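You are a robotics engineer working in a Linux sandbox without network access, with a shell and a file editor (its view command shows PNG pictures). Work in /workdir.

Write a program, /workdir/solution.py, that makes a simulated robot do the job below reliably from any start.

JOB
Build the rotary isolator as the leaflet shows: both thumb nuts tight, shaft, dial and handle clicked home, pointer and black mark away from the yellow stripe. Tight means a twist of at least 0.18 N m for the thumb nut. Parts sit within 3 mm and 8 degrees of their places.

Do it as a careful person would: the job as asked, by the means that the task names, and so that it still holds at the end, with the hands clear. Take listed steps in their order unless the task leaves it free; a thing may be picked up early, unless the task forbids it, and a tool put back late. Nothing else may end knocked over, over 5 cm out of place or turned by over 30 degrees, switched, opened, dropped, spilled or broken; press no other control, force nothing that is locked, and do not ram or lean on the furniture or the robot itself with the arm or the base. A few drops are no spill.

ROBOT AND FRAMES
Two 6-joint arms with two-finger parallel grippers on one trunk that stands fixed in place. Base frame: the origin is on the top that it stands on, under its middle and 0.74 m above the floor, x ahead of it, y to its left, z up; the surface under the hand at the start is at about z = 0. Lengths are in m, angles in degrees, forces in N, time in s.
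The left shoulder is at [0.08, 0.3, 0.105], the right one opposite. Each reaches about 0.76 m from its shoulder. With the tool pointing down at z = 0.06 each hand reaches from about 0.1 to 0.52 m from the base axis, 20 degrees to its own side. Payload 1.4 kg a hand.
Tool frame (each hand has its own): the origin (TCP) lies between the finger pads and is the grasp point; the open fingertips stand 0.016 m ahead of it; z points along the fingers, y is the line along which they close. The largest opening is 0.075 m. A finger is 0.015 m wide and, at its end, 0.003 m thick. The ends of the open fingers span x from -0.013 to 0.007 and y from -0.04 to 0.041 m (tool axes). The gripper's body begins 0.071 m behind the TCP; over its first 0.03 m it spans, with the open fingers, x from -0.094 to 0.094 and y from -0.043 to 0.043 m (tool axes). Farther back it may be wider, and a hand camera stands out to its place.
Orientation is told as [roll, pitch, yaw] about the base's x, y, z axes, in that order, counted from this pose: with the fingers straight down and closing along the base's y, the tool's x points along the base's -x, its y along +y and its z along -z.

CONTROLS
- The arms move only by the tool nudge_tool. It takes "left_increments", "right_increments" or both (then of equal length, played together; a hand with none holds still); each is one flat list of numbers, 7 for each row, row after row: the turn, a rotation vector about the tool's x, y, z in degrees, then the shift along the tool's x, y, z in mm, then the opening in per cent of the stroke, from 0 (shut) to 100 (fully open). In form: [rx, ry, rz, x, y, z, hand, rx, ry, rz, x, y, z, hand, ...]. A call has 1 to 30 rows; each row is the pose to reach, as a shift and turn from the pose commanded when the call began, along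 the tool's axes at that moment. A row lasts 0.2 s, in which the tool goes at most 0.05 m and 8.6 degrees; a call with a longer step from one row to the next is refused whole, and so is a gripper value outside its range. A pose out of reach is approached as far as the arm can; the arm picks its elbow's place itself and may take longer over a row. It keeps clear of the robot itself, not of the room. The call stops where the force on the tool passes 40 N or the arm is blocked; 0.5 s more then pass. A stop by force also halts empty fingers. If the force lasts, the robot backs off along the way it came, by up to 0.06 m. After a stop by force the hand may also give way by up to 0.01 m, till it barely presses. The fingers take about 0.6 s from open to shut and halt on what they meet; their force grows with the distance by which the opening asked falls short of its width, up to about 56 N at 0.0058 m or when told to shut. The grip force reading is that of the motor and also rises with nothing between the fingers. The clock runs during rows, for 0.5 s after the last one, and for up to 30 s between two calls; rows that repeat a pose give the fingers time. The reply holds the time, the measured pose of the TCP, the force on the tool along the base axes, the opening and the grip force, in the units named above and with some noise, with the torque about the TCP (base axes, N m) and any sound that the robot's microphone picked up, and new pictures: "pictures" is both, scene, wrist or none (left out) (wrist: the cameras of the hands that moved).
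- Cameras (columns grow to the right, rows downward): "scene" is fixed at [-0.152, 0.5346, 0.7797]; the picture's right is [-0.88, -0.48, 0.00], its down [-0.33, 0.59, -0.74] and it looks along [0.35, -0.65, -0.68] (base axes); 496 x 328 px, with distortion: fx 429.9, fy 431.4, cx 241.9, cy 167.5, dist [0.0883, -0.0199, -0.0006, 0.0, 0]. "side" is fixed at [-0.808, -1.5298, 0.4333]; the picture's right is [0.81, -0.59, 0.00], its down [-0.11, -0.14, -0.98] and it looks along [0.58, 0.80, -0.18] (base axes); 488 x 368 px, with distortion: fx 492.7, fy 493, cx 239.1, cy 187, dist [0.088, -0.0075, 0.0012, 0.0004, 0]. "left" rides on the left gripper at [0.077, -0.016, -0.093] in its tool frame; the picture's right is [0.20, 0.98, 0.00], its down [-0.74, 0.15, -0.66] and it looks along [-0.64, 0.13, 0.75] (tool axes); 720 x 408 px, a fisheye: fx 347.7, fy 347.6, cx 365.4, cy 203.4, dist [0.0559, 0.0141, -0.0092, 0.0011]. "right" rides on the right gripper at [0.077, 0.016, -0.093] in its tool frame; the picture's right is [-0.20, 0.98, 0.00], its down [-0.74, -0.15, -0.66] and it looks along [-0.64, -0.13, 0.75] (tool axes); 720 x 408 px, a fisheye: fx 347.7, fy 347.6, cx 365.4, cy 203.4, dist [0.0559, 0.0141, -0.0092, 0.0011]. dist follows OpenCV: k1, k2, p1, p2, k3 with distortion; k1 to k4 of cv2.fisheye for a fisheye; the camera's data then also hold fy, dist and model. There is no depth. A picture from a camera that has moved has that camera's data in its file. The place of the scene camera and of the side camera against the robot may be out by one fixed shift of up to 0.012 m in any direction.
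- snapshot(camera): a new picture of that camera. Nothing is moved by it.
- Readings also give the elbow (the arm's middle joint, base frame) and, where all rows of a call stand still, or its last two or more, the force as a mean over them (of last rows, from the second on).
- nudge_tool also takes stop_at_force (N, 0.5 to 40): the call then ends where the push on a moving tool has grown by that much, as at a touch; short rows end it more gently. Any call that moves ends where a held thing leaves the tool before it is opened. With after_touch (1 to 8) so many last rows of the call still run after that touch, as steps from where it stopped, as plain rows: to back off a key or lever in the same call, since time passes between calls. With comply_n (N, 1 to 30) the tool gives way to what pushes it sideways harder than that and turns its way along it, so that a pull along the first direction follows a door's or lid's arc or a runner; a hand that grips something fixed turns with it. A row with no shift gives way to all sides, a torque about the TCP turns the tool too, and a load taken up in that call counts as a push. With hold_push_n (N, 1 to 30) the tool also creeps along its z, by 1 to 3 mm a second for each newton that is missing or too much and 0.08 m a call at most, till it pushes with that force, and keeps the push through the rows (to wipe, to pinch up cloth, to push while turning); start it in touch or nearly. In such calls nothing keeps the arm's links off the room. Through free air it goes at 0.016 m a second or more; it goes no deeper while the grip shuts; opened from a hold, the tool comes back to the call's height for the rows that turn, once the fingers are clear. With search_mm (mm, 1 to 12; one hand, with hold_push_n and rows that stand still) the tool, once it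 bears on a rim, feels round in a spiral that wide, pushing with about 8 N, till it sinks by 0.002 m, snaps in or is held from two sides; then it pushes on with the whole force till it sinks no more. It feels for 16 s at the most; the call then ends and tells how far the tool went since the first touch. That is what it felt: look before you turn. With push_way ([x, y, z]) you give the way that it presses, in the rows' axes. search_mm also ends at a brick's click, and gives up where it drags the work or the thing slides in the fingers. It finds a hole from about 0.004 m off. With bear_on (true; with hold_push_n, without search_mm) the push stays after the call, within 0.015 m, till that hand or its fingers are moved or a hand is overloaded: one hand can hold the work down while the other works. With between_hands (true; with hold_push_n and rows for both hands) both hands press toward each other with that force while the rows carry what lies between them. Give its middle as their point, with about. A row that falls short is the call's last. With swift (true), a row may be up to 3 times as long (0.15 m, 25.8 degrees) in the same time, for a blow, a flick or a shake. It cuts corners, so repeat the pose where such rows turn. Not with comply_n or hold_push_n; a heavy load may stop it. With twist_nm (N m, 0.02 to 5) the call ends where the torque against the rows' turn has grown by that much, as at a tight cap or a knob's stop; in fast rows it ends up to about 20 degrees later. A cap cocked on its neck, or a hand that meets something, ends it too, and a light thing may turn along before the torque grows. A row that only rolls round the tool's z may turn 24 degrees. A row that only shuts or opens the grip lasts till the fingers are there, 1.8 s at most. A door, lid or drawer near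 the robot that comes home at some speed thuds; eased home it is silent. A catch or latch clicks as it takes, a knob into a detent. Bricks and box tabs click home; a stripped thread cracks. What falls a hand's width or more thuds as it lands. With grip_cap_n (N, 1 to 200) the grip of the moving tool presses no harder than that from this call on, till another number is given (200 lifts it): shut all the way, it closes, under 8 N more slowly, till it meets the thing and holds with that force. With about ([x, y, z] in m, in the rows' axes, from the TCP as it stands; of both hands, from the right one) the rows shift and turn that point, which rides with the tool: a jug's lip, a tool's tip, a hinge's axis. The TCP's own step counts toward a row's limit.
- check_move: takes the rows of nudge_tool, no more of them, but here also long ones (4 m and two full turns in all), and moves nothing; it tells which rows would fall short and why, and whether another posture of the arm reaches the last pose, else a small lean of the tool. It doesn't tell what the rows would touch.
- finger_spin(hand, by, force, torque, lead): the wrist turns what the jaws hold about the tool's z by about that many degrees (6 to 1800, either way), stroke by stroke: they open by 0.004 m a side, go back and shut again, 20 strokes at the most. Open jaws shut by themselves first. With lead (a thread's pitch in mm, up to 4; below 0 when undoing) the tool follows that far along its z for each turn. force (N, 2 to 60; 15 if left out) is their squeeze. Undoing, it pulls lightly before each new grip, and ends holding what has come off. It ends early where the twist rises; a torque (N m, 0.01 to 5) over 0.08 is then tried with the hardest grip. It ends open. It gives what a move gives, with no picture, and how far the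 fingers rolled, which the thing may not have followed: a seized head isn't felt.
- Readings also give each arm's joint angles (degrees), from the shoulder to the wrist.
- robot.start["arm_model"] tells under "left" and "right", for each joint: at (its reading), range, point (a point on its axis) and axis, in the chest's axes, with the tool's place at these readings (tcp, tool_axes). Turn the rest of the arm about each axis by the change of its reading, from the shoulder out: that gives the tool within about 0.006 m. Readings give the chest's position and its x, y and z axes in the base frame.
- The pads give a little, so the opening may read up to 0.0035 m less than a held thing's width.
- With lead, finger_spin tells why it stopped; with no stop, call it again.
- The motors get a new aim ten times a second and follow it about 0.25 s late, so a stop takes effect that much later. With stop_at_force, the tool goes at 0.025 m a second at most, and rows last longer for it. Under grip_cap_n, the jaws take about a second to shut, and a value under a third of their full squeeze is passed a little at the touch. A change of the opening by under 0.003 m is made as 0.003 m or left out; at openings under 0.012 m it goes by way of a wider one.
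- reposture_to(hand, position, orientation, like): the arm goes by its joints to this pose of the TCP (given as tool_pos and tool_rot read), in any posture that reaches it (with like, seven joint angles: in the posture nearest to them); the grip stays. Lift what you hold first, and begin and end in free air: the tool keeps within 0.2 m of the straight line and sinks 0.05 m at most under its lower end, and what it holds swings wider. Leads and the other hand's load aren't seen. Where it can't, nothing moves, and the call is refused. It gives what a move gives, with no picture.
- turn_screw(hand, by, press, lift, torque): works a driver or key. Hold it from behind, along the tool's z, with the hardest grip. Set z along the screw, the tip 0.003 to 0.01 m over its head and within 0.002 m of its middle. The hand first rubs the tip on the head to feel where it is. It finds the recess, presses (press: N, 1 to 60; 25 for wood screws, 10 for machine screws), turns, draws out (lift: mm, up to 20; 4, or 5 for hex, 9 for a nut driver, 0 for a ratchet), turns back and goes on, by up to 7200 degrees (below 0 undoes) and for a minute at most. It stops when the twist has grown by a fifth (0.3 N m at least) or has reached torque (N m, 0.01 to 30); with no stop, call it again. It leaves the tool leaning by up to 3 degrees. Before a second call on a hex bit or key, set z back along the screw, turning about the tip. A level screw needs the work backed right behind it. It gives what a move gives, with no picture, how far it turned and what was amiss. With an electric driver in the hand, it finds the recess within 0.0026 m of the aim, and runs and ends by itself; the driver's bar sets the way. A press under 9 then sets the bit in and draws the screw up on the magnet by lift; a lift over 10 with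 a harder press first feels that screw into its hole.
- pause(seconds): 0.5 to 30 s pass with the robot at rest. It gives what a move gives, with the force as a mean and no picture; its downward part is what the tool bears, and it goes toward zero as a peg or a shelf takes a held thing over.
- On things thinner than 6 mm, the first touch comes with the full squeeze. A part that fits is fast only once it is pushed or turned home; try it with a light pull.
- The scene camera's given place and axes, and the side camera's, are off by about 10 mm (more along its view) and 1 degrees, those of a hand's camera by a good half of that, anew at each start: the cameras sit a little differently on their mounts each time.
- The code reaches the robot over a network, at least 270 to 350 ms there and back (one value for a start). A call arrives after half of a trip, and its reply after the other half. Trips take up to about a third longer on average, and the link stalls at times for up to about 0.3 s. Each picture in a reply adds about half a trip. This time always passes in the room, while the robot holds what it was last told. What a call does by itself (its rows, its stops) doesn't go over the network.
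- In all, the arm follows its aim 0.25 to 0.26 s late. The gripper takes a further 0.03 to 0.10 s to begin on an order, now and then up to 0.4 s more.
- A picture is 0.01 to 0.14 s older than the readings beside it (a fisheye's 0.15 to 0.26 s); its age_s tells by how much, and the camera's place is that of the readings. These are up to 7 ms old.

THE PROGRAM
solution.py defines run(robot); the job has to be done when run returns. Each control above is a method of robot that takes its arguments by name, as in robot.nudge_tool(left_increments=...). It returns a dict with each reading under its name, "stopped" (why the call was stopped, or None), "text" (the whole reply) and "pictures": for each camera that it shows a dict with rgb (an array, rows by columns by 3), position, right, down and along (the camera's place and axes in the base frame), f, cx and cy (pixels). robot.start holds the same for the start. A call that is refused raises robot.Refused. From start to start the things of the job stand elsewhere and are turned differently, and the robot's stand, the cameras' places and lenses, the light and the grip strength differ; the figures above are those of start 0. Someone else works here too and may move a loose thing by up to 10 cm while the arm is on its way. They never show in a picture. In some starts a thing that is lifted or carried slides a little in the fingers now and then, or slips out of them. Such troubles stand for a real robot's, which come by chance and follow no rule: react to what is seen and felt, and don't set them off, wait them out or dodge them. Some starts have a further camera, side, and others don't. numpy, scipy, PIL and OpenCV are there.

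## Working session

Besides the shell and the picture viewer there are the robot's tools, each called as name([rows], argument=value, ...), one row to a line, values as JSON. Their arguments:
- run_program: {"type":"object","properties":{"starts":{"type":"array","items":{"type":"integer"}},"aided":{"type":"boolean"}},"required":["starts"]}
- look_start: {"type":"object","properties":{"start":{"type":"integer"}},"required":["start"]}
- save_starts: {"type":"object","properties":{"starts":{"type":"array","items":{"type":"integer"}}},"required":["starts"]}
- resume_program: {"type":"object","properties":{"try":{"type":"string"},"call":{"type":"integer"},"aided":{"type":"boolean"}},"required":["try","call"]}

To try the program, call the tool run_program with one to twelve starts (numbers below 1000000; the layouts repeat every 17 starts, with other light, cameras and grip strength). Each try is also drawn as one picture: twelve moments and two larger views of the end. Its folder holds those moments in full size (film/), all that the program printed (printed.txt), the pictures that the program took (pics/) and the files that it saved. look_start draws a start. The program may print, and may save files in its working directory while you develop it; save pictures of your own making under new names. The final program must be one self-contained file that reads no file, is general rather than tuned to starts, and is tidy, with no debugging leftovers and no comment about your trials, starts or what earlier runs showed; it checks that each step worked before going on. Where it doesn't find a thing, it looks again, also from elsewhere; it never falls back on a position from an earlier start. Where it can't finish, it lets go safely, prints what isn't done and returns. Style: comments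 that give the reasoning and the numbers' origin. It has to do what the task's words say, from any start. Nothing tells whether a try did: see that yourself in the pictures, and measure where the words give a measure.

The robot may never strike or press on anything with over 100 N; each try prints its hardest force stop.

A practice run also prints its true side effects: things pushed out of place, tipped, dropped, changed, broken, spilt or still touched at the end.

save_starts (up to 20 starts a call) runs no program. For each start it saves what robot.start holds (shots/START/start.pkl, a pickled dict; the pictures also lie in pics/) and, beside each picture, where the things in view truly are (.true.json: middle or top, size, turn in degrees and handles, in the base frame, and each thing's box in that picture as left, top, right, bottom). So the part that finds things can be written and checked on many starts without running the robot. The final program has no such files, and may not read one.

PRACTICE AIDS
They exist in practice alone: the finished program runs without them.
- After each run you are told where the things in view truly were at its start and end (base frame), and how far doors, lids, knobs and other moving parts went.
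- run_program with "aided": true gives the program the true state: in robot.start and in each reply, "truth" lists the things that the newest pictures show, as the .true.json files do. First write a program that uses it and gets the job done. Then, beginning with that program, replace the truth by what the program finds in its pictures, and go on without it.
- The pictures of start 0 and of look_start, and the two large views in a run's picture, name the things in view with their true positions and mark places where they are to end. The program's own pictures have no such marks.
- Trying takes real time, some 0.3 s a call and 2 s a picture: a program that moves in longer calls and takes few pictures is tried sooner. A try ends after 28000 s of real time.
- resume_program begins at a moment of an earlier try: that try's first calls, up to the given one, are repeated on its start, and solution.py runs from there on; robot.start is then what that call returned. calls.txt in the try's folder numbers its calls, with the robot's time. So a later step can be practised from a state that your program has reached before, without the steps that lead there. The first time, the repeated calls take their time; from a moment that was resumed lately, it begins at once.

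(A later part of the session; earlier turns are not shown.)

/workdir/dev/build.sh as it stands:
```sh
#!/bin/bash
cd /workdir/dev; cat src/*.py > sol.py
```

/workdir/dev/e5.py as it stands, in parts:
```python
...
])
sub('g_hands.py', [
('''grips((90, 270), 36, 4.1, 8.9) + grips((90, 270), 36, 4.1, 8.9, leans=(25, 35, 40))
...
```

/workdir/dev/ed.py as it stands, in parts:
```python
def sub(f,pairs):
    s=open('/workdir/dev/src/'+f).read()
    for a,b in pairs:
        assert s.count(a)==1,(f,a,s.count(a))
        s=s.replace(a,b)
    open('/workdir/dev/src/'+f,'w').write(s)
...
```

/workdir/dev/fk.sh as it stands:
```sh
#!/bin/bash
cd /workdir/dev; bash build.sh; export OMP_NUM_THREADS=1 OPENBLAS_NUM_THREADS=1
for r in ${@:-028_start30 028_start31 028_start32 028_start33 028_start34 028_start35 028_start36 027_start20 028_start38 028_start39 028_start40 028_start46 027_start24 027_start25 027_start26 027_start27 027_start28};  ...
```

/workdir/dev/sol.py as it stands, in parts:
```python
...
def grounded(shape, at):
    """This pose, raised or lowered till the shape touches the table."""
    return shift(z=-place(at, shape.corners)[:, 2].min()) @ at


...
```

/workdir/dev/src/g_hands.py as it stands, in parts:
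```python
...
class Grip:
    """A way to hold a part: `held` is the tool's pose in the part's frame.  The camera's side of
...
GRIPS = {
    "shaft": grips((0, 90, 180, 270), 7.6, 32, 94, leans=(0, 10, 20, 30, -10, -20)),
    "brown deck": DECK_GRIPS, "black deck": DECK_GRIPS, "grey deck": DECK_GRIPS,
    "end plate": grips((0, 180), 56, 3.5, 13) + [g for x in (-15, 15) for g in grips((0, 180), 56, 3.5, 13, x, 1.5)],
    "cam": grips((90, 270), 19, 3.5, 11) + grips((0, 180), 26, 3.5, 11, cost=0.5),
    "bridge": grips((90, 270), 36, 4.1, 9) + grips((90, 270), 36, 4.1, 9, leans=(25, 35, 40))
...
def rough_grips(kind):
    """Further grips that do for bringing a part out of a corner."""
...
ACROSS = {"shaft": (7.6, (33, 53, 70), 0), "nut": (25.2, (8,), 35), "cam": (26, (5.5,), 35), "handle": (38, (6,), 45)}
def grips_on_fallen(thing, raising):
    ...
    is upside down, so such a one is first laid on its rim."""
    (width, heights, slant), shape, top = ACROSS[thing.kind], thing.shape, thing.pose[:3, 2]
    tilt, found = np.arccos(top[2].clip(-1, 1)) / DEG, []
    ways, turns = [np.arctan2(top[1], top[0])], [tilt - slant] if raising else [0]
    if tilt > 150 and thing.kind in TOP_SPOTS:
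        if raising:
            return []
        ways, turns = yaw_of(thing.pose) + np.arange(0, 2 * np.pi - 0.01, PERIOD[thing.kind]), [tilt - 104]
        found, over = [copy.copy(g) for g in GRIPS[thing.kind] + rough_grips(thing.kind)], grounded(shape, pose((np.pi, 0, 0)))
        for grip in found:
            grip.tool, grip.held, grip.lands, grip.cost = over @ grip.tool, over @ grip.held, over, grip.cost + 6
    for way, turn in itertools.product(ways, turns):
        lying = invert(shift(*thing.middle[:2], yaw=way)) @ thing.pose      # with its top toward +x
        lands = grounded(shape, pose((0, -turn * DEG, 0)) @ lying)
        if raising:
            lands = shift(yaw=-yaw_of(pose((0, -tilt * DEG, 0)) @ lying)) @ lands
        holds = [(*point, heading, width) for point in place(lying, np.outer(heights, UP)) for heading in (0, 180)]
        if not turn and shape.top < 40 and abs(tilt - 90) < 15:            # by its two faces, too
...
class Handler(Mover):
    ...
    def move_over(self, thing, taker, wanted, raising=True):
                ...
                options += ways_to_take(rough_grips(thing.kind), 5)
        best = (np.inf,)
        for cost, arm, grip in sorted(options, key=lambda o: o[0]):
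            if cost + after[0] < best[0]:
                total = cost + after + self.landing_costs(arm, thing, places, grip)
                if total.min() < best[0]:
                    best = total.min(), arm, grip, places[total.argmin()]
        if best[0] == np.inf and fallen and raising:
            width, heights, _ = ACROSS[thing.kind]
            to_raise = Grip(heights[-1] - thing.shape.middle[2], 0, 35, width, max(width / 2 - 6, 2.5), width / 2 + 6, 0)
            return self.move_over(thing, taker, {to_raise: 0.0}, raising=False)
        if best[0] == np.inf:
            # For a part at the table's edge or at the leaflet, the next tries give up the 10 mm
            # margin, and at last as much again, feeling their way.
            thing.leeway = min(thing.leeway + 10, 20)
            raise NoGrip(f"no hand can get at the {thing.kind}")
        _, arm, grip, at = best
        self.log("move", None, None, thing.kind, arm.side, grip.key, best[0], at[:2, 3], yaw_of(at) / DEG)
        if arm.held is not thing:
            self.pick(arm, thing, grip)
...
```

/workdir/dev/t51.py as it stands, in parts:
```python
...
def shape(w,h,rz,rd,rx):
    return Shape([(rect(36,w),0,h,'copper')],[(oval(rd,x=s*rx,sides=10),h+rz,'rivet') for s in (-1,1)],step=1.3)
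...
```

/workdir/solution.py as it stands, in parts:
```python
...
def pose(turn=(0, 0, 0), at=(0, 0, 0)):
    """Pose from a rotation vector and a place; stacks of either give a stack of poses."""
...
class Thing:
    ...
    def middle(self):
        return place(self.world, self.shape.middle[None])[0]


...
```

```bash
cd /workdir/dev; cat > e9.py <<'EOF'
from ed import sub
sub('g_hands.py',[
("""        found, over = [copy.copy(g) for g in GRIPS[thing.kind] + rough_grips(thing.kind)], grounded(shape, pose((np.pi, 0, 0)))
""","""        over = grounded(shape, pose((np.pi, 0, 0)))
        found = [copy.copy(g) for g in GRIPS[thing.kind] + rough_grips(thing.kind)]
"""),
("""            width, heights, _ = ACROSS[thing.kind]
            to_raise = Grip(heights[-1] - thing.shape.middle[2], 0, 35, width, max(width / 2 - 6, 2.5), width / 2 + 6, 0)
""","""            width, heights, _ = ACROSS[thing.kind]
            along = heights[-1] - thing.shape.middle[2]
            to_raise = Grip(along, 0, 35, width, max(width / 2 - 6, 2.5), width / 2 + 6, 0)
""")])
EOF
python e9.py; bash build.sh; python mkfinal.py /tmp/cand.py; awk 'length>120 {print FILENAME": "FNR": "length}' /tmp/cand.py; cat exps.py | sed -n '/def falls/,$p' | head -90; cp stub.py ../solution.py; cat stub.py
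```

```text
2699 lines
def falls(job, R):
    """let parts fall, often turned over, and fetch them again"""
    import time; t0 = time.time(); arm = job.fitter; job.ATTEMPTS = 7
    rng = np.random.default_rng(int(abs(arm.q[0]) * 1e7) % 100000)
    kinds = list(rng.permutation(['cam', 'nut', 'handle', 'cam'])) + [rng.choice(['brown deck', 'end plate', 'black deck'])] + list(rng.permutation(['cam', 'nut', 'handle', 'dial', 'shaft', 'bridge', 'grey deck']))
    out, n = [], 0
    for kind in kinds:
        step = next(s for s in job.steps if s.kind == kind)
        try:
            if time.time() - t0 > 560: break
            seat = job.persist(kind, lambda: (job.take_stock(), job.fetch(step))[1]); thing = arm.held
            for again in range(2):
                if time.time() - t0 > 560: break
                # a place to fall at: over the base's edge or some other part, or else turned well over
                goal = None
                for _ in range(200):
                    turn = rng.random() < 0.5 and kind in ('cam', 'nut', 'handle', 'dial')
                    if turn:
                        at = job.free_places(thing, 40)[0]; a = rng.uniform(0, 6.28)
                        at = shift(*at[:2, 3], rng.uniform(60, 130), yaw_of(at)) @ pose(np.array([np.cos(a), np.sin(a), 0]) * rng.uniform(50, 110) * DEG)
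                    else:
                        o = rng.choice([t for t in job.found() if t.parent is None and t.shape.radius > 30])
                        at = shift(*(o.middle[:2] + rng.normal(0, 0.7 * o.shape.radius, 2)), o.shape.top + 20, rng.uniform(0, 6.28))
                    q, ok = arm.approach(at @ invert(thing.pose))
                    if ok and job.gap(arm, q[None])[0] > 12:
                        corners = job.route(arm, q)
                        if corners: break
                else: break
                job.rest(job.other(arm)); job.follow_route(arm, corners); at = thing.world
                arm.play(arm.q[None], still=4, opening=min(arm.width + 14, 75))
                job.lose(thing); thing.tried = []; n += 1; rec.say('DROP', n, kind, at[:3, 3].round(), round(np.arccos(at[2, 2]) / DEG)); job.retreat(arm); rec.checkpoint(job, f'd{n}')
                others = job.unbuilt; job.unbuilt = lambda k: [t for t in others(k) if t is thing or k != kind]
                states = []; pick = job.pick
                def noted(a, t, g): states.append(f"{np.arccos(t.world[2, 2].clip(-1, 1)) / DEG:.0f}{'L' * t.leans}"); rec.say('PICK', t.kind, states[-1], t.middle.round(), g.key); pick(a, t, g)
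                job.pick = noted; say = rec.say; troubles = []
                import builtins; pr = builtins.print; builtins.print = lambda *a, **k: pr(*a, **k) if k else troubles.append(a)
                try: job.persist(kind, lambda: (job.take_stock(), job.fetch(step))[1]); res = 'ok'
                except (Trouble, Lost) as e: res = 'FAIL'
                finally: builtins.print = pr; del job.unbuilt, job.pick
                out.append(f"{kind[:4]}[{','.join(states)}]{len(troubles)}{res}"); rec.say('RESULT', n, out[-1])
                if res != 'ok':
                    job.__dict__.setdefault('gone', []).append(thing); job.retreat(arm)
                    World.missing = lambda s: [t for t in s.things if t.pose is None and t not in s.__dict__.get('gone', [])]
                    break
                if states[0] != '0': break
            if arm.held is not None:
                job.persist('away', lambda: arm.held and job.move_over(arm.held, arm, {GRIPS[arm.held.kind][0]: 0.0}))
        except (Trouble, Lost, R.Refused, ValueError) as e:
            rec.say('TROUBLE2', str(e))
            if arm.held is not None and arm.opening > arm.width - 3: break
            job.retreat(arm)
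    print(' '.join(out))
import sys; sys.path.insert(0,'/workdir/dev')
from drive import run
```

run_program(starts=[163,164,166,167,168,169,170,171], aided=true)

```text
start 163: the program ran to its end; ended at 643 s after 242 calls; force stops 0; side effects: none; picture: runs/055_start163/film.png
truly, at the start (base frame, m): contact deck middle [0.042, 0.156, 0.008], turned 161.0 degrees; contact bridge middle [0.211, -0.403, 0.005], turned 53.0 degrees; switch cam middle [0.184, 0.013, 0.006], turned 94.0 degrees; contact deck middle [0.103, -0.097, 0.008], turned -4.0 degrees; contact bridge middle [0.025, -0.501, 0.005], turned -116.0 degrees; switch cam middle [0.397, -0.194, 0.006], turned 88.0 degrees; contact deck middle [0.317, 0.008, 0.008], turned -52.0 degrees; contact bridge middle [0.327, -0.442, 0.005], turned 144.0 degrees; switch cam middle [0.209, -0.342, 0.006], turned 98.0 degrees; end plate middle [0.373, 0.123, 0.007], turned -157.0 degrees; square shaft middle [0.326, -0.118, 0.047], turned -77.0 degrees; thumb nut middle [0.144, -0.229, 0.007], turned -54.0 degrees; thumb nut middle [0.319, -0.328, 0.007], turned 153.0 degrees; dial plate middle [0.236, -0.273, 0.012], turned 74.0 degrees; switch handle middle [0.13, -0.375, 0.015], turned 80.0 degrees; leaflet middle [0.532, -0.154, 0.133], turned -93.0 degrees
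truly, at the end (base frame, m): contact deck middle [0.042, 0.156, 0.008], turned 161.0 degrees; contact bridge middle [0.211, -0.403, 0.005], turned 53.0 degrees; switch cam middle [0.184, 0.013, 0.006], turned 94.0 degrees; contact deck middle [0.103, -0.097, 0.008], turned -4.0 degrees; contact bridge middle [0.025, -0.501, 0.005], turned -116.0 degrees; switch cam middle [0.22, -0.483, 0.006], turned -21.0 degrees; contact deck middle [0.317, 0.008, 0.008], turned -52.0 degrees; contact bridge middle [0.327, -0.442, 0.005], turned 144.0 degrees; switch cam middle [0.209, -0.342, 0.006], turned 98.0 degrees; end plate middle [0.373, 0.123, 0.007], turned -157.0 degrees; square shaft middle [0.326, -0.121, 0.047], turned -71.0 degrees; thumb nut middle [0.219, -0.236, 0.012], turned 8.0 degrees; thumb nut middle [0.319, -0.328, 0.007], turned 153.0 degrees; dial plate middle [0.235, -0.276, 0.012], turned 83.0 degrees; switch handle middle [0.208, 0.075, 0.015], turned 47.0 degrees; isolator base middle [0.245, -0.15, 0.042], turned -90.0 degrees
hand[2L]0ok nut[0]0ok nut[89L,90L,89L]7FAIL cam[7L,179L,179,91,0]1ok
done 0 cpu 141 wall 955 MB 321

start 164: the program ran to its end; ended at 492 s after 188 calls; force stops 0; side effects: none; picture: runs/055_start164/film.png
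truly, at the start (base frame, m): contact deck middle [0.159, -0.047, 0.008], turned 29.0 degrees; contact bridge middle [0.349, -0.307, 0.005], turned 81.0 degrees; switch cam middle [0.136, -0.505, 0.006], turned -77.0 degrees; contact deck middle [0.113, 0.09, 0.008], turned 167.0 degrees; contact bridge middle [0.073, -0.171, 0.005], turned -80.0 degrees; switch cam middle [0.395, -0.145, 0.006], turned -80.0 degrees; contact deck middle [0.261, 0.245, 0.008], turned 37.0 degrees; contact bridge middle [0.397, -0.227, 0.005], turned -76.0 degrees; switch cam middle [0.316, -0.02, 0.006], turned 118.0 degrees; end plate middle [0.391, 0.148, 0.007], turned -13.0 degrees; square shaft middle [0.362, -0.046, 0.047], turned -104.0 degrees; thumb nut middle [0.328, -0.509, 0.007], turned 3.0 degrees; thumb nut middle [0.385, -0.316, 0.007], turned 180.0 degrees; dial plate middle [0.182, -0.353, 0.012], turned -8.0 degrees; switch handle middle [0.256, -0.346, 0.015], turned -140.0 degrees; leaflet middle [0.561, -0.16, 0.133], turned -90.0 degrees
truly, at the end (base frame, m): contact deck middle [0.159, -0.046, 0.008], turned 29.0 degrees; contact bridge middle [0.349, -0.307, 0.005], turned 81.0 degrees; switch cam middle [0.136, -0.505, 0.006], turned -77.0 degrees; contact deck middle [0.113, 0.09, 0.008], turned 167.0 degrees; contact bridge middle [0.073, -0.171, 0.005], turned -80.0 degrees; switch cam middle [0.205, 0.058, 0.006], turned 91.0 degrees; contact deck middle [0.261, 0.245, 0.008], turned 37.0 degrees; contact bridge middle [0.397, -0.227, 0.005], turned -76.0 degrees; switch cam middle [0.117, -0.065, 0.022], turned -157.0 degrees; end plate middle [0.391, 0.148, 0.007], turned -13.0 degrees; square shaft middle [0.362, -0.046, 0.047], turned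 -104.0 degrees; thumb nut middle [0.328, -0.509, 0.007], turned 3.0 degrees; thumb nut middle [0.247, 0.0, 0.007], turned -131.0 degrees; dial plate middle [0.182, -0.353, 0.012], turned -8.0 degrees; switch handle middle [0.256, -0.346, 0.015], turned -140.0 degrees; isolator base middle [0.295, -0.15, 0.042], turned -90.0 degrees
cam[0]0ok cam[27L]0ok nut[179,90,90,0]1ok
done 0 cpu 88 wall 763 MB 310

start 166: the program ran to its end; ended at 537 s after 226 calls; force stops 0; side effects: none; picture: runs/055_start166/film.png
truly, at the start (base frame, m): contact deck middle [0.344, -0.036, 0.008], turned 107.0 degrees; contact bridge middle [0.258, -0.41, 0.005], turned -18.0 degrees; switch cam middle [0.27, -0.486, 0.006], turned 150.0 degrees; contact deck middle [0.422, 0.131, 0.008], turned 97.0 degrees; contact bridge middle [0.134, -0.344, 0.005], turned -58.0 degrees; switch cam middle [0.181, -0.273, 0.006], turned -82.0 degrees; contact deck middle [0.258, 0.111, 0.008], turned -34.0 degrees; contact bridge middle [0.264, -0.311, 0.005], turned -115.0 degrees; switch cam middle [0.249, -0.363, 0.006], turned -82.0 degrees; end plate middle [0.135, -0.179, 0.007], turned -75.0 degrees; square shaft middle [0.276, -0.088, 0.047], turned -83.0 degrees; thumb nut middle [0.319, -0.604, 0.007], turned 18.0 degrees; thumb nut middle [0.306, -0.34, 0.007], turned -89.0 degrees; dial plate middle [0.412, -0.147, 0.012], turned -94.0 degrees; switch handle middle [0.157, -0.538, 0.015], turned 40.0 degrees; isolator base middle [0.295, -0.2, 0.042], turned -90.0 degrees
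truly, at the end (base frame, m): contact deck middle [0.344, -0.036, 0.008], turned 107.0 degrees; contact bridge middle [0.258, -0.41, 0.005], turned -18.0 degrees; switch cam middle [0.27, -0.486, 0.006], turned 150.0 degrees; contact deck middle [0.422, 0.131, 0.008], turned 97.0 degrees; contact bridge middle [0.134, -0.344, 0.005], turned -58.0 degrees; switch cam middle [0.164, 0.07, 0.006], turned -107.0 degrees; contact deck middle [0.258, 0.111, 0.008], turned -34.0 degrees; contact bridge middle [0.264, -0.311, 0.005], turned -115.0 degrees; switch cam middle [0.232, 0.028, 0.006], turned 78.0 degrees; end plate middle [0.135, -0.179, 0.007], turned -75.0 degrees; square shaft middle [0.276, -0.088, 0.047], turned -83.0 degrees; thumb nut middle [0.319, -0.604, 0.007], turned 18.0 degrees; thumb nut middle [0.408, -0.272, 0.007], turned -14.0 degrees; dial plate middle [0.412, -0.147, 0.012], turned -94.0 degrees; switch handle middle [0.157, -0.538, 0.015], turned 40.0 degrees; isolator base middle [0.295, -0.2, 0.042], turned -90.0 degrees
cam[90,89,0]0ok cam[90,0]0ok nut[1L]0ok
done 0 cpu 73 wall 828 MB 313

start 167: the program ran to its end; ended at 536 s after 215 calls; force stops 0; side effects: none; picture: runs/055_start167/film.png
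truly, at the start (base frame, m): contact deck middle [0.122, 0.148, 0.008], turned -103.0 degrees; contact bridge middle [0.3, -0.46, 0.005], turned -68.0 degrees; switch cam middle [0.169, -0.543, 0.006], turned -92.0 degrees; contact deck middle [0.264, 0.05, 0.008], turned 44.0 degrees; contact bridge middle [0.184, -0.181, 0.005], turned 85.0 degrees; switch cam middle [0.156, -0.11, 0.006], turned -178.0 degrees; contact deck middle [0.418, 0.167, 0.008], turned 17.0 degrees; contact bridge middle [0.337, -0.548, 0.005], turned 0.0 degrees; switch cam middle [0.111, -0.432, 0.006], turned -8.0 degrees; end plate middle [0.41, -0.111, 0.007], turned -104.0 degrees; square shaft middle [0.202, -0.059, 0.047], turned -79.0 degrees; thumb nut middle [0.35, -0.399, 0.007], turned 68.0 degrees; thumb nut middle [0.281, -0.602, 0.007], turned -55.0 degrees; dial plate middle [0.304, -0.285, 0.012], turned 91.0 degrees; switch handle middle [0.408, -0.221, 0.015], turned 121.0 degrees; isolator base middle [0.295, -0.15, 0.042], turned -90.0 degrees
truly, at the end (base frame, m): contact deck middle [0.118, 0.148, 0.008], turned -108.0 degrees; contact bridge middle [0.3, -0.46, 0.005], turned -68.0 degrees; switch cam middle [0.205, -0.487, 0.006], turned -83.0 degrees; contact deck middle [0.253, 0.044, 0.008], turned 47.0 degrees; contact bridge middle [0.184, -0.181, 0.005], turned 85.0 degrees; switch cam middle [0.327, -0.289, 0.03], turned 125.0 degrees; contact deck middle [0.418, 0.167, 0.008], turned 17.0 degrees; contact bridge middle [0.337, -0.548, 0.005], turned 0.0 degrees; switch cam middle [0.185, 0.161, 0.006], turned -19.0 degrees; end plate middle [0.41, -0.111, 0.007], turned -104.0 degrees; square shaft middle [0.202, -0.059, 0.047], turned -79.0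 degrees; thumb nut middle [0.323, -0.38, 0.007], turned -58.0 degrees; thumb nut middle [0.281, -0.602, 0.007], turned -55.0 degrees; dial plate middle [0.304, -0.285, 0.012], turned 91.0 degrees; switch handle middle [0.408, -0.221, 0.015], turned 121.0 degrees; isolator base middle [0.295, -0.15, 0.042], turned -90.0 degrees
cam[0]0ok cam[4L,2L]2ok nut[0,0L,1L]2ok nut[0,0]1ok
done 0 cpu 76 wall 773 MB 326

start 168: the program ran to its end; ended at 507 s after 221 calls; force stops 0; side effects: none; picture: runs/055_start168/film.png
truly, at the start (base frame, m): contact deck middle [0.46, 0.237, 0.008], turned -14.0 degrees; contact bridge middle [0.199, -0.142, 0.005], turned 37.0 degrees; switch cam middle [0.421, -0.126, 0.006], turned 31.0 degrees; contact deck middle [0.377, 0.386, 0.008], turned 159.0 degrees; contact bridge middle [0.301, -0.388, 0.005], turned 131.0 degrees; switch cam middle [0.251, 0.085, 0.006], turned 123.0 degrees; contact deck middle [0.152, -0.056, 0.008], turned -85.0 degrees; contact bridge middle [0.127, -0.358, 0.005], turned 66.0 degrees; switch cam middle [0.111, -0.175, 0.006], turned -113.0 degrees; end plate middle [0.145, 0.161, 0.007], turned 90.0 degrees; square shaft middle [0.374, -0.016, 0.047], turned -86.0 degrees; thumb nut middle [0.246, -0.228, 0.007], turned 165.0 degrees; thumb nut middle [0.265, -0.171, 0.007], turned -143.0 degrees; dial plate middle [0.358, -0.255, 0.012], turned 10.0 degrees; switch handle middle [0.211, -0.379, 0.015], turned 40.0 degrees; leaflet middle [0.562, -0.101, 0.133], turned -91.0 degrees
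truly, at the end (base frame, m): contact deck middle [0.46, 0.237, 0.008], turned -14.0 degrees; contact bridge middle [0.199, -0.142, 0.005], turned 37.0 degrees; switch cam middle [0.388, -0.163, 0.006], turned 26.0 degrees; contact deck middle [0.377, 0.386, 0.008], turned 159.0 degrees; contact bridge middle [0.301, -0.388, 0.005], turned 131.0 degrees; switch cam middle [0.285, -0.318, 0.006], turned -113.0 degrees; contact deck middle [0.152, -0.056, 0.008], turned -85.0 degrees; contact bridge middle [0.127, -0.358, 0.005], turned 66.0 degrees; switch cam middle [0.111, -0.175, 0.006], turned -113.0 degrees; end plate middle [0.144, 0.162, 0.007], turned 90.0 degrees; square shaft middle [0.374, -0.016, 0.047], turned -86.0 degrees; thumb nut middle [0.246, -0.228, 0.007], turned 165.0 degrees; thumb nut middle [0.354, -0.35, 0.007], turned 132.0 degrees; dial plate middle [0.358, -0.255, 0.012], turned 10.0 degrees; switch handle middle [0.288, -0.169, 0.015], turned 49.0 degrees; isolator base middle [0.295, -0.05, 0.042], turned -90.0 degrees
away: the right arm was stopped: stopped in row 7 (right hand): the held thing left the tool; the commanded pose is now the measured one
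cam[0,0,4L]2ok cam[0]0ok nut[0L]0ok hand[0]0ok hand[12L]0ok
done 0 cpu 54 wall 757 MB 304

start 169: the program ran to its end; ended at 682 s after 280 calls; force stops 0; side effects: none; picture: runs/055_start169/film.png
truly, at the start (base frame, m): contact deck middle [0.327, 0.076, 0.008], turned -97.0 degrees; contact bridge middle [0.184, -0.115, 0.005], turned 41.0 degrees; switch cam middle [0.37, -0.062, 0.006], turned 20.0 degrees; contact deck middle [0.086, 0.124, 0.008], turned -6.0 degrees; contact bridge middle [0.439, -0.443, 0.005], turned 145.0 degrees; switch cam middle [0.171, -0.267, 0.006], turned -17.0 degrees; contact deck middle [0.218, 0.173, 0.008], turned -13.0 degrees; contact bridge middle [0.25, -0.395, 0.005], turned -23.0 degrees; switch cam middle [0.4, -0.199, 0.006], turned 90.0 degrees; end plate middle [0.165, -0.028, 0.007], turned 74.0 degrees; square shaft middle [0.26, -0.039, 0.047], turned -103.0 degrees; thumb nut middle [0.331, -0.533, 0.007], turned -80.0 degrees; thumb nut middle [0.32, -0.411, 0.007], turned 151.0 degrees; dial plate middle [0.389, -0.278, 0.012], turned 78.0 degrees; switch handle middle [0.152, -0.195, 0.015], turned -95.0 degrees; leaflet middle [0.58, -0.213, 0.133], turned -89.0 degrees
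truly, at the end (base frame, m): contact deck middle [0.327, 0.076, 0.008], turned -97.0 degrees; contact bridge middle [0.184, -0.115, 0.005], turned 41.0 degrees; switch cam middle [0.316, -0.344, 0.006], turned -162.0 degrees; contact deck middle [0.086, 0.124, 0.008], turned -6.0 degrees; contact bridge middle [0.439, -0.443, 0.005], turned 145.0 degrees; switch cam middle [0.171, -0.267, 0.006], turned -17.0 degrees; contact deck middle [0.218, 0.173, 0.008], turned -13.0 degrees; contact bridge middle [0.25, -0.395, 0.005], turned -23.0 degrees; switch cam middle [0.246, 0.061, 0.006], turned 79.0 degrees; end plate middle [0.165, -0.028, 0.007], turned 74.0 degrees; square shaft middle [0.26, -0.039, 0.047], turned -103.0 degrees; thumb nut middle [0.331, -0.533, 0.007], turned -80.0 degrees; thumb nut middle [0.32, -0.411, 0.007], turned 151.0 degrees; dial plate middle [0.392, -0.271, 0.016], turned 100.0 degrees; switch handle middle [0.185, 0.063, 0.015], turned -112.0 degrees; isolator base middle [0.295, -0.15, 0.042], turned -90.0 degrees
hand[0L]0ok cam[0]0ok cam[0,0,0L,1L,1L,0]4ok cam[0,178,179,87,0]1ok
done 0 cpu 121 wall 1056 MB 304

start 170: the program ran to its end; ended at 536 s after 229 calls; force stops 0; side effects: none; picture: runs/055_start170/film.png
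truly, at the start (base frame, m): contact deck middle [0.058, -0.145, 0.008], turned -56.0 degrees; contact bridge middle [0.332, -0.11, 0.005], turned -144.0 degrees; switch cam middle [0.177, -0.389, 0.006], turned 169.0 degrees; contact deck middle [0.284, 0.037, 0.008], turned -104.0 degrees; contact bridge middle [0.356, -0.478, 0.005], turned 43.0 degrees; switch cam middle [0.239, -0.56, 0.006], turned -120.0 degrees; contact deck middle [0.216, 0.161, 0.008], turned -133.0 degrees; contact bridge middle [0.418, -0.435, 0.005], turned -26.0 degrees; switch cam middle [0.132, -0.459, 0.006], turned -84.0 degrees; end plate middle [0.144, 0.011, 0.007], turned 80.0 degrees; square shaft middle [0.213, -0.038, 0.047], turned -88.0 degrees; thumb nut middle [0.341, -0.171, 0.007], turned 25.0 degrees; thumb nut middle [0.346, -0.223, 0.007], turned 20.0 degrees; dial plate middle [0.255, -0.352, 0.012], turned 87.0 degrees; switch handle middle [0.273, -0.506, 0.015], turned 162.0 degrees; isolator base middle [0.245, -0.2, 0.042], turned -90.0 degrees
truly, at the end (base frame, m): contact deck middle [0.058, -0.145, 0.008], turned -56.0 degrees; contact bridge middle [0.332, -0.11, 0.005], turned -144.0 degrees; switch cam middle [0.44, -0.516, 0.006], turned -21.0 degrees; contact deck middle [0.284, 0.037, 0.008], turned -104.0 degrees; contact bridge middle [0.356, -0.478, 0.005], turned 43.0 degrees; switch cam middle [0.239, -0.56, 0.006], turned -120.0 degrees; contact deck middle [0.216, 0.161, 0.008], turned -133.0 degrees; contact bridge middle [0.418, -0.435, 0.005], turned -26.0 degrees; switch cam middle [0.197, -0.459, 0.006], turned -67.0 degrees; end plate middle [0.144, 0.011, 0.007], turned 80.0 degrees; square shaft middle [0.213, -0.038, 0.047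], turned -88.0 degrees; thumb nut middle [0.341, -0.171, 0.007], turned 25.0 degrees; thumb nut middle [0.346, -0.223, 0.007], turned 20.0 degrees; dial plate middle [0.255, -0.353, 0.012], turned 87.0 degrees; switch handle middle [0.273, -0.506, 0.015], turned 162.0 degrees; isolator base middle [0.245, -0.2, 0.042], turned -90.0 degrees
cam[90,88,180,90,0]0ok cam[91,90,0]0ok
done 0 cpu 78 wall 797 MB 318

start 171: the program ran to its end; ended at 599 s after 233 calls; force stops 0; side effects: none; picture: runs/055_start171/film.png
truly, at the start (base frame, m): contact deck middle [0.194, 0.112, 0.008], turned -102.0 degrees; contact bridge middle [0.158, -0.168, 0.005], turned -44.0 degrees; switch cam middle [0.169, -0.092, 0.006], turned -11.0 degrees; contact deck middle [-0.006, -0.199, 0.008], turned 61.0 degrees; contact bridge middle [0.349, -0.411, 0.005], turned -92.0 degrees; switch cam middle [0.358, -0.302, 0.006], turned -78.0 degrees; contact deck middle [0.075, 0.069, 0.008], turned -65.0 degrees; contact bridge middle [0.246, -0.303, 0.005], turned -87.0 degrees; switch cam middle [0.479, -0.467, 0.006], turned -140.0 degrees; end plate middle [0.23, -0.034, 0.007], turned -15.0 degrees; square shaft middle [0.185, -0.245, 0.047], turned -10.0 degrees; thumb nut middle [0.534, -0.313, 0.007], turned 93.0 degrees; thumb nut middle [0.584, -0.367, 0.007], turned -135.0 degrees; dial plate middle [0.439, -0.259, 0.012], turned -12.0 degrees; switch handle middle [0.445, -0.593, 0.015], turned -141.0 degrees; isolator base middle [0.315, -0.18, 0.042], turned -45.0 degrees
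truly, at the end (base frame, m): contact deck middle [0.194, 0.112, 0.008], turned -102.0 degrees; contact bridge middle [0.158, -0.168, 0.005], turned -44.0 degrees; switch cam middle [0.169, -0.092, 0.006], turned -11.0 degrees; contact deck middle [-0.006, -0.199, 0.008], turned 61.0 degrees; contact bridge middle [0.349, -0.411, 0.005], turned -92.0 degrees; switch cam middle [0.41, -0.366, 0.006], turned -109.0 degrees; contact deck middle [0.075, 0.069, 0.008], turned -65.0 degrees; contact bridge middle [0.246, -0.303, 0.005], turned -87.0 degrees; switch cam middle [0.479, -0.467, 0.006], turned -140.0 degrees; end plate middle [0.23, -0.034, 0.007], turned -15.0 degrees; square shaft middle [0.185, -0.245, 0.047], turned -10.0 degrees; thumb nut middle [0.338, -0.062, 0.007], turned 149.0 degrees; thumb nut middle [0.584, -0.367, 0.007], turned -135.0 degrees; dial plate middle [0.439, -0.259, 0.012], turned -12.0 degrees; switch handle middle [0.232, -0.518, 0.015], turned -61.0 degrees; isolator base middle [0.317, -0.179, 0.042], turned -47.0 degrees
hand[124L,126,0]0ok nut[1L]0ok cam[1L]1ok
done 0 cpu 84 wall 908 MB 326
```

```bash
cd /workdir; cp dev/final_051.py solution.py; echo '{}' > dev/cfg.json; for s in 164 167 169; do echo == $s; grep -E 'DROP|PICK|TROUBLE|RESULT|^ *[0-9.]* *move' runs/055_start$s/dev.txt | cut -c1-170; done; (cd dev; bash fk.sh > /tmp/fk.out 2>&1 &)
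```

```text
== 164
DROP 1 cam [165. -83.  39.] 1
PICK cam 0 [317. -21.   6.] (0.0, 180, 0, 0, 0, 0)
RESULT 1 cam[0]0ok
DROP 2 cam [117. -61.  38.] 2
PICK cam 27L [167. -75.  10.] (0.0, 90, 20, 0, 0, 0)
RESULT 2 cam[27L]0ok
move  cam right (0, 0, 0, 0, 0, 0) 1.13 [211.  62.] 88.19
DROP 3 nut [ 187. -391.   46.] 0
move  nut right (np.float64(-0.02117698767637101), 180, -35, 0, 0, 0) 8.37 [244. -22.] 141.81
PICK nut 179 [ 123. -443.    6.] (np.float64(-0.02117698767637101), 180, -35, 0, 0, 0)
move  nut left (np.float64(1.499999747393744), 0, 20, 0, 0, 0) 3.86 [274. -43.] 144.59
PICK nut 90 [253. -29.  12.] (np.float64(1.499999747393744), 0, 20, 0, 0, 0)
TROUBLE  the nut is no longer where it was seen
move  nut right (np.float64(1.4999848202850963), 180, -20, 0, 0, 0) 4.07 [280. -31.] 45.69
PICK nut 90 [252. -28.  12.] (np.float64(1.4999848202850963), 180, -20, 0, 0, 0)
PICK nut 0 [268. -33.   6.] (0.0, 240, 0, 0, 0, 0)
RESULT 3 nut[179,90,90,0]1ok
move  nut right (0, 0, 0, 0, 0, 0) 0.98 [250.   2.] -42.29
== 167
DROP 1 cam [ 317. -295.   46.] 0
PICK cam 0 [ 103. -438.    6.] (0.0, 0, 0, 0, 0, 0)
RESULT 1 cam[0]0ok
DROP 2 cam [279.  66.  35.] 0
move  cam left (0, 340, 0, 0, -14, 0) 14.1 [343. -31.] -161.82
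PICK cam 4L [268.  53.   9.] (0, 340, 0, 0, -14, 0)
TROUBLE  the fingers did not close on the cam as they should
TROUBLE  the cam is not where it seemed to be
PICK cam 2L [ 162. -550.    6.] (0.0, 90, 0, 0, 0, 0)
RESULT 2 cam[4L,2L]2ok
move  cam right (0, 0, 0, 0, 0, 0) 0.82 [ 196. -493.] 98.66
DROP 3 nut [215. -36. 115.] 1
PICK nut 0 [215. -37.   6.] (0.0, 240, 0, 0, 0, 0)
TROUBLE  the nut is no longer where it was seen
PICK nut 0L [215. -36.   6.] (0.0, 240, 0, 0, 0, 0)
TROUBLE  the nut is no longer where it was seen
PICK nut 1L [215. -36.   6.] (0.0, 210, 0, 0, 0, 0)
RESULT 3 nut[0,0L,1L]2ok
DROP 4 nut [ 360. -299.   44.] 1
PICK nut 0 [ 358. -299.    6.] (0.0, 150, 0, 0, 0, 0)
TROUBLE  the nut is no longer where it was seen
PICK nut 0 [ 359. -392.    6.] (0.0, 240, 0, 0, 0, 0)
RESULT 4 nut[0,0]1ok
move  nut right (0, 0, 0, 0, 0, 0) 0.76 [ 316. -388.] -145.98
== 169
DROP 1 handle [248.  -7. 112.] 1
PICK handle 0L [249.  -5.  14.] (0.0, 270, 0, 0, 0, 0)
RESULT 1 hand[0L]0ok
move  handle right (0, 0, 0, 0, 0, 0) 1.11 [190.  62.] -112.37
DROP 2 cam [ 357. -246.   45.] 0
PICK cam 0 [ 356. -244.    6.] (0.0, 0, 20, 0, 0, 0)
RESULT 2 cam[0]0ok
DROP 3 cam [ 390. -331.   45.] 1
move  cam right (0, 40, 0, 0, -14, 0) 13.88 [ 286. -328.] 176.97
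PICK cam 0 [ 393. -316.    6.] (0, 40, 0, 0, -14, 0)
TROUBLE  the cam is no longer where it was seen
move  cam right (0, 40, 0, 0, -14, 0) 13.92 [ 280. -331.] 42.47
PICK cam 0 [ 393. -317.    6.] (0, 40, 0, 0, -14, 0)
TROUBLE  the cam is no longer where it was seen
move  cam right (0, 40, 0, 0, -14, 0) 13.91 [ 337. -343.] 30.17
PICK cam 0L [ 393. -316.    6.] (0, 40, 0, 0, -14, 0)
TROUBLE  the cam is no longer where it was seen
move  cam right (0, 20, 0, 0, -14, 0) 14.63 [ 283. -316.] 131.26
PICK cam 1L [ 393. -316.    6.] (0, 20, 0, 0, -14, 0)
TROUBLE  the cam is no longer where it was seen
move  cam right (0, 0, -12, 0, 14, 0) 15.98 [ 328. -346.] 91.36
PICK cam 1L [ 393. -316.    5.] (0, 0, -12, 0, 14, 0)
PICK cam 0 [ 329. -348.    6.] (0.0, 90, 0, 0, 0, 0)
RESULT 3 cam[0,0,0L,1L,1L,0]4ok
move  cam right (0, 0, 0, 0, 0, 0) 0.71 [ 316. -346.] 15.98
DROP 4 cam [328.  28.  40.] 0
PICK cam 0 [340. -10.   5.] (0.0, 90, 0, 0, 0, 0)
TROUBLE  the cam can't be taken from this side
move  cam left (0.0, 90, 0, 0, 0, 0) 15.63 [397.  26.] 145.37
PICK cam 178 [340. -11.   6.] (0.0, 90, 0, 0, 0, 0)
move  cam left (np.float64(1.1522033327437953e-14), 0, 40, 0, 0, 0) 6.47 [421. 110.] -104.77
PICK cam 179 [400.  25.   7.] (np.float64(1.1522033327437953e-14), 0, 40, 0, 0, 0)
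move  cam left (np.float64(4.440892098500626e-15), 180, -20, 0, 0, 0) 4.25 [418.  20.] 169.29
PICK cam 87 [425. 119.  13.] (np.float64(4.440892098500626e-15), 180, -20, 0, 0, 0)
PICK cam 0 [408.  24.   6.] (0.0, 90, 10, 0, 0, 0)
RESULT 4 cam[0,178,179,87,0]1ok
move  cam right (0, 0, 0, 0, 0, 0) 1.31 [253.  59.] 78.87
```

```bash
cd /workdir; awk '/DROP 3/,/RESULT 3/' runs/055_start167/dev.txt | cut -c1-190 | grep -E 'nut|DROP|TROUBLE|PICK' | head -40; echo; awk '/DROP 3/,/RESULT 3/' runs/055_start169/dev.txt | cut -c1-190 | grep -E 'cam|DROP|TROUBLE|PICK' | head -30; sed -n 285,345p dev/src/e_world.py; sed -n 418,432p dev/src/e_world.py
```

```text
DROP 3 nut [215. -36. 115.] 1
STEP  nut 0
  new nut        r m=0.59 e=0.39 b=0.87 k=0.69 n=117 r=287 -0.12 0.0 False [  -8. -160.    0.]
  new nut        r m=0.62 e=0.43 b=0.88 k=0.70 n=129 r=291 -0.12 0.0 False [  -8. -160.    0.]
  new nut        r m=0.58 e=0.25 b=0.98 k=0.78 n=108 r=304 0.0 1.0 False [  -8. -160.    0.]
  new nut        r m=0.58 e=0.27 b=0.96 k=0.77 n=117 r=302 0.0 1.0 False [  -8. -160.    0.]
  new nut        r m=0.54 e=0.22 b=0.93 k=0.75 n=162 r=291 -0.12 -1.0 False [  -8. -160.    0.]
  new nut        r m=0.33 e=0.10 b=0.60 k=0.48 n=137 r=343 -0.12 0.0 False [ -65. -286.    0.]
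  new nut        r m=0.34 e=0.13 b=0.59 k=0.47 n=114 r=345 -0.12 0.0 False [ -65. -286.    0.]
  new nut        r m=0.35 e=0.18 b=0.57 k=0.46 n=87 r=348 0.0 1.0 False [ -65. -286.    0.]
  new nut        r m=0.34 e=0.16 b=0.57 k=0.46 n=86 r=348 0.0 1.0 False [ -65. -286.    0.]
  new nut        r m=0.34 e=0.12 b=0.61 k=0.49 n=102 r=347 -0.12 -1.0 False [ -65. -286.    0.]
  new nut        r m=0.67 e=0.58 b=0.83 k=0.66 n=138 r=510 0.59 0.0 False [457. 395.   0.]
  new nut        r m=0.60 e=0.48 b=0.78 k=0.63 n=92 r=505 -0.12 0.0 False [457. 395.   0.]
  new nut        r m=0.52 e=0.27 b=0.84 k=0.67 n=122 r=515 0.0 1.0 False [457. 395.   0.]
  new nut        r m=0.52 e=0.26 b=0.85 k=0.68 n=122 r=512 0.0 1.0 False [457. 395.   0.]
  new nut        r m=0.50 e=0.38 b=0.68 k=0.54 n=162 r=506 -0.12 -1.0 False [457. 395.   0.]
  new nut        r m=0.71 e=0.86 b=0.61 k=0.49 n=122 r=317 1.14 1.0 False [214. -37.   0.]
  new nut        r m=0.69 e=0.85 b=0.58 k=0.47 n=117 r=317 1.12 1.0 False [214. -37.   0.]
  new nut        r m=0.64 e=0.67 b=0.66 k=0.52 n=155 r=304 1.04 -1.0 True [214. -37.   0.]
  new nut        r m=0.64 e=0.67 b=0.66 k=0.52 n=155 r=304 1.04 -1.0 True [214. -37.   0.]
  new nut        r m=0.51 e=0.24 b=0.84 k=0.67 n=122 r=494 -0.12 0.0 False [ -50. -115.    0.]
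  new nut        r m=0.52 e=0.26 b=0.85 k=0.68 n=155 r=485 -0.12 0.0 False [ -50. -115.    0.]
  new nut        r m=0.55 e=0.32 b=0.84 k=0.67 n=122 r=502 0.0 1.0 False [ -50. -115.    0.]
  new nut        r m=0.45 e=0.21 b=0.76 k=0.61 n=121 r=498 0.0 1.0 False [ -50. -115.    0.]
  new nut        r m=0.48 e=0.25 b=0.78 k=0.62 n=162 r=495 -0.12 -1.0 False [ -50. -115.    0.]
  new nut        r m=0.34 e=0.22 b=0.50 k=0.40 n=75 r=518 -0.12 0.0 False [ -53. -190.    0.]
  new nut        r m=0.38 e=0.29 b=0.51 k=0.41 n=50 r=518 -0.12 0.0 False [ -53. -190.    0.]
  new nut        r m=0.29 e=0.16 b=0.46 k=0.37 n=89 r=522 0.0 1.0 False [ -53. -190.    0.]
  new nut        r m=0.28 e=0.15 b=0.45 k=0.36 n=98 r=521 0.0 1.0 False [ -53. -190.    0.]
  new nut        r m=0.30 e=0.19 b=0.44 k=0.35 n=113 r=519 -0.12 -1.0 False [ -53. -190.    0.]
fetch  nut ((0.0, 240, 0, 0, 0, 0), np.float64(1.2))
PICK nut 0 [215. -37.   6.] (0.0, 240, 0, 0, 0, 0)
TROUBLE  the nut is no longer where it was seen
STEP  nut 1
  new nut        r m=0.81 e=0.89 b=0.80 k=0.64 n=117 r=336 1.24 1.0 True [214. -37.   0.]
  new nut        r m=0.77 e=0.89 b=0.70 k=0.56 n=122 r=337 1.19 1.0 True [214. -37.   0.]
  new nut        r m=0.66 e=0.64 b=0.75 k=0.60 n=122 r=335 1.07 0.0 True [214. -37.   0.]
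  new nut        r m=0.62 e=0.56 b=0.74 k=0.59 n=122 r=333 1.03 0.0 True [214. -37.   0.]
  new nut        r m=0.71 e=0.72 b=0.76 k=0.61 n=155 r=323 1.12 -1.0 True [214. -37.   0.]

DROP 3 cam [ 390. -331.   45.] 1
STEP  cam 0
  cam            r m=0.75 e=0.93 b=0.61 k=0.49 n=152 r=419 2.92 1.0
  cam            r m=0.69 e=0.88 b=0.50 k=0.53 n=150 r=431 2.91 1.0
  new cam        r m=0.59 e=0.32 b=0.95 k=0.76 n=93 r=489 -0.12 0.0 False [ 751. -508.    0.]
  new cam        r m=0.61 e=0.37 b=0.94 k=0.75 n=112 r=487 -0.12 0.0 False [ 751. -508.    0.]
  new cam        r m=0.47 e=0.29 b=0.95 k=0.19 n=107 r=502 0.0 1.0 False [ 751. -508.    0.]
  new cam        r m=0.50 e=0.36 b=0.94 k=0.20 n=123 r=501 0.0 1.0 False [ 751. -508.    0.]
  new cam        r m=0.50 e=0.35 b=0.95 k=0.20 n=91 r=503 0.0 1.0 False [ 751. -508.    0.]
  new cam        r m=0.76 e=0.84 b=0.69 k=0.66 n=141 r=355 1.19 1.0 False [ 391. -319.    0.]
  new cam        r m=0.67 e=0.66 b=0.74 k=0.59 n=113 r=347 1.0 0.0 True [ 391. -319.    0.]
  new cam        r m=0.76 e=0.84 b=0.69 k=0.64 n=141 r=355 1.18 1.0 False [ 391. -319.    0.]
  new cam        r m=0.56 e=0.52 b=0.75 k=0.37 n=137 r=356 0.98 1.0 False [ 391. -319.    0.]
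  new cam        r m=0.67 e=0.65 b=0.75 k=0.60 n=113 r=347 1.0 0.0 True [ 391. -319.    0.]
  new cam        r m=0.59 e=0.32 b=0.94 k=0.75 n=122 r=505 -0.12 0.0 False [ 745. -592.    0.]
  new cam        r m=0.61 e=0.35 b=0.94 k=0.76 n=122 r=504 -0.12 0.0 False [ 745. -592.    0.]
  new cam        r m=0.48 e=0.35 b=0.89 k=0.21 n=152 r=512 0.0 1.0 False [ 745. -592.    0.]
  new cam        r m=0.48 e=0.31 b=0.95 k=0.20 n=152 r=514 0.0 1.0 False [ 745. -592.    0.]
  new cam        r m=0.44 e=0.25 b=0.92 k=0.20 n=152 r=514 0.0 1.0 False [ 745. -592.    0.]
  new cam        r m=0.61 e=0.50 b=0.77 k=0.62 n=152 r=357 0.94 0.0 False [ 490. -322.    0.]
  new cam        r m=0.55 e=0.42 b=0.73 k=0.58 n=124 r=358 -0.02 0.0 False [ 490. -322.    0.]
fetch  cam
move  cam right (0, 40, 0, 0, -14, 0) 13.88 [ 286. -328.] 176.97
PICK cam 0 [ 393. -316.    6.] (0, 40, 0, 0, -14, 0)
TROUBLE  the cam is no longer where it was seen
STEP  cam 1
  cam            r m=0.72 e=0.85 b=0.70 k=0.44 n=152 r=438 0.69 1.0
  cam            r m=0.80 e=0.91 b=0.71 k=0.65 n=143 r=323 1.51 0.94
  new cam        r m=0.60 e=0.34 b=0.93 k=0.74 n=102 r=484 -0.02 0.0 False [ 490. -223.    0.]
  new cam        r m=0.57 e=0.29 b=0.92 k=0.74 n=83 r=473 -0.02 0.0 False [ 490. -223.    0.]
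        else:
            tries = sorted((sight.slide(shift(z=z) @ view, 80) for z in range(-40, 41, 2)), key=lambda t: -t[0])
            fit = max((Fit(sight, start, view, 2 * doubt) for _, start in tries[:3]), key=lambda f: f.merit)
        self.log("fingers", arm.side, fit)
        if fit.edge_merit > 0.5:
            self.belief.correct(rates, fit.offset, fit.noise)
            arm.finger_fits += 1

    def measure(self, arm, picture, thing):
        """Fit a thing about where the picture should show it.  Returns the fit and whether a bad
        one would tell that the thing is gone; no fit if too little of the thing is in view."""
        view, rates = self.expect(arm, thing)
        middle = place(view, thing.shape.middle[None])[0]
        if norm(middle) > 520 or middle[2] < 0:
            return None, False
        sight = Sight(picture, thing.looks(thing.world), view, self.cover(arm, thing))
        least = 0.2 if thing.parent or thing is self.base else 0.4 if thing.leans else 0.55
        if len(sight.edges) < 25 or sight.share < least:
            return None, False
        doubt = self.belief.spread_of(rates) + np.diag(spreads(0.2, 0.3) ** 2)
        return match(sight, view, doubt), sight.share > 0.6 and np.trace(doubt[:3, :3]) < 12 ** 2

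    def follow(self, arm, picture, thing, may_shift=True):
        """Correct a thing's pose, and the arm's errors, by what the picture shows of it."""
        fit, telling = self.measure(arm, picture, thing)
        if fit is None:
            return
        turn = self.better_turn(thing, fit)
        if turn:
            thing.pose = thing.pose @ shift(yaw=turn)
            self.belief.turn(thing, "pose", shift(yaw=turn))
        view, rates = self.expect(arm, thing)
        if turn:
            fit = Fit(fit.sight, fit.view @ shift(yaw=turn), view, 2 * self.belief.spread_of(rates))
        surprise = self.belief.surprise(rates, fit.offset, fit.noise) if fit.merit else np.inf
        self.log(thing.kind, arm.side, fit, surprise, fit.sight.share if fit.merit else 0)
        # In shadow, edges and marks are fainter.  That is allowed for with a part that is known to
        # be there: one in the fingers or on the base, or one that the picture before showed.
        good = fit.merit > GOOD_FIT + 0.06 and fit.edge_merit > 0.45
        if thing.parent or thing in self.fits_before and not good:
            good = fit.grade > GOOD_FIT and fit.edge_merit > 0.4
        if good and surprise < 45:
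            self.belief.correct(rates, fit.offset, fit.noise)
            self.fits[thing], thing.misses, thing.grade = fit, 0, fit.grade
            thing.seen += 1
            if thing.leans:
                self.keep_above_table(thing)
            if may_shift and self.turned_over(thing, fit):
                over = pose((np.pi * (thing.pose[2, 2] > 0), 0, 0)) @ pose(at=-thing.shape.middle)
                at = shift(*thing.middle, yaw_of(thing.pose)) @ over
                self.put_on_table(thing, at if thing.leans else grounded(thing.shape, at), 3, 10)
                self.follow(arm, picture, thing, may_shift=False)
        elif good and thing is arm.held and may_shift:      # it has crept in the fingers
            self.belief.loosen(thing, "pose", np.diag(spreads(1.5, 1.5) ** 2))
            self.follow(arm, picture, thing, may_shift=False)
        elif telling or thing is arm.held:
            thing.misses += 1

    def allow_for_slide(self, arm, picture):
        """A held part that fits worse than before may have slid down between the pads and
        swivelled.  If it fits clearly better so, it is expected there from now on."""
        return (shows == when_upright) != upright

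    def refind(self, arm, picture, thing, mm, degrees):
        """Try a thing that a picture did not confirm once more, as if it had shifted this far."""
        if thing not in self.fits:
            before = self.belief.covariance.copy()
            self.belief.loosen(thing, "pose", upright_spread(thing.pose, mm, degrees))
            self.follow(arm, picture, thing)
            if thing not in self.fits:
                self.belief.covariance = before
        return thing in self.fits

    # ---- finding things

    def charted(self, arm, camera, z=0.0):
```

```bash
cd /workdir; python /tmp/unused.py 2>&1 | tail -8; cat /tmp/unused.py | head -30; sed -n 1,60p /tmp/cand.py; cat /tmp/fk.out
```

```text
edges_seen_from {'eye'}
skin_seen_from {'eye'}
attrs never read set()
globals unused []
import ast, re, collections
src=open('/tmp/final.py').read(); tree=ast.parse(src)
names=collections.Counter(re.findall(r'[A-Za-z_]\w*', re.sub(r'#.*', '', src)))
for n in ast.walk(tree):
    if isinstance(n,(ast.FunctionDef,ast.ClassDef)) and names[n.name]<2: print('unused def', n.name)
    if isinstance(n,ast.FunctionDef):
        st={m.id for m in ast.walk(n) if isinstance(m,ast.Name) and isinstance(m.ctx,ast.Store)}|{a.arg for a in n.args.args}
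        ld={m.id for m in ast.walk(n) if isinstance(m,ast.Name) and isinstance(m.ctx,ast.Load)}
        if st-ld-{'_','self'}: print(n.name, st-ld-{'_','self'})
st={m.attr for m in ast.walk(tree) if isinstance(m,ast.Attribute) and isinstance(m.ctx,ast.Store)}
ld={m.attr for m in ast.walk(tree) if isinstance(m,ast.Attribute) and isinstance(m.ctx,ast.Load)}
print('attrs never read', st-ld)
g={t.id for n in tree.body if isinstance(n,ast.Assign) for x in n.targets for t in ast.walk(x) if isinstance(t,ast.Name)}
print('globals unused',[x for x in g if names[x]<2])
"""Build the rotary isolator as its leaflet shows.

The leaflet's order is: shaft into the base; the brown, the black and the grey deck, each with a
cam and a bridge; end plate; two thumb nuts; dial; handle.

The fits leave a millimetre or less, while the arms' readings are degrees off.  So every picture
of a hand camera is matched with models of the parts, and one Kalman filter learns from these
matches where the parts are, how a part sits in the fingers, and what the arms' errors are.
Moves are planned against that chart.  Each step is checked, by the fingers' opening, a picture,
a click or the twist, and after a mishap the part is looked for and the step is taken anew.
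"""
import copy
import functools
import itertools

import cv2
import numpy as np
from scipy.spatial import ConvexHull, cKDTree
from scipy.spatial.transform import Rotation

# Lengths are millimetres and angles radians; the robot's units are met only at its calls.
DEG = np.pi / 180
UP = np.array([0.0, 0.0, 1.0])
FINGERS_DOWN = np.diag([-1.0, 1.0, -1.0])       # the tool's axes at roll = pitch = yaw = 0
LOT = 250                                       # poses that are worked on at once


# --------------------------------------------------------------------------- poses (4 x 4)

def pose(turn=(0, 0, 0), at=(0, 0, 0)):
    """Pose from a rotation vector and a place; stacks of either give a stack of poses."""
    turn, at = np.broadcast_arrays(np.asarray(turn, float), np.asarray(at, float))
    out = np.zeros(turn.shape[:-1] + (4, 4))
    out[..., :3, :3] = Rotation.from_rotvec(turn.reshape(-1, 3).copy()).as_matrix().reshape(turn.shape + (3,))
    out[..., :3, 3], out[..., 3, 3] = at, 1
    return out


def frame(axes, at):
    """Pose from three nearly square axes (columns) and a place."""
    u, _, v = np.linalg.svd(axes)
    out = pose(at=at)
    out[:3, :3] = u @ v
    return out


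def shift(x=0.0, y=0.0, z=0.0, yaw=0.0):
    return pose((0, 0, yaw), (x, y, z))


def twist(v):
    """Pose from six numbers: shift, then rotation vector."""
    return pose(v[..., 3:], v[..., :3])


def untwist(m):
    turn = Rotation.from_matrix(m[..., :3, :3].reshape(-1, 3, 3)).as_rotvec()
    return np.concatenate([m[..., :3, 3], turn.reshape(m.shape[:-2] + (3,))], -1)
```

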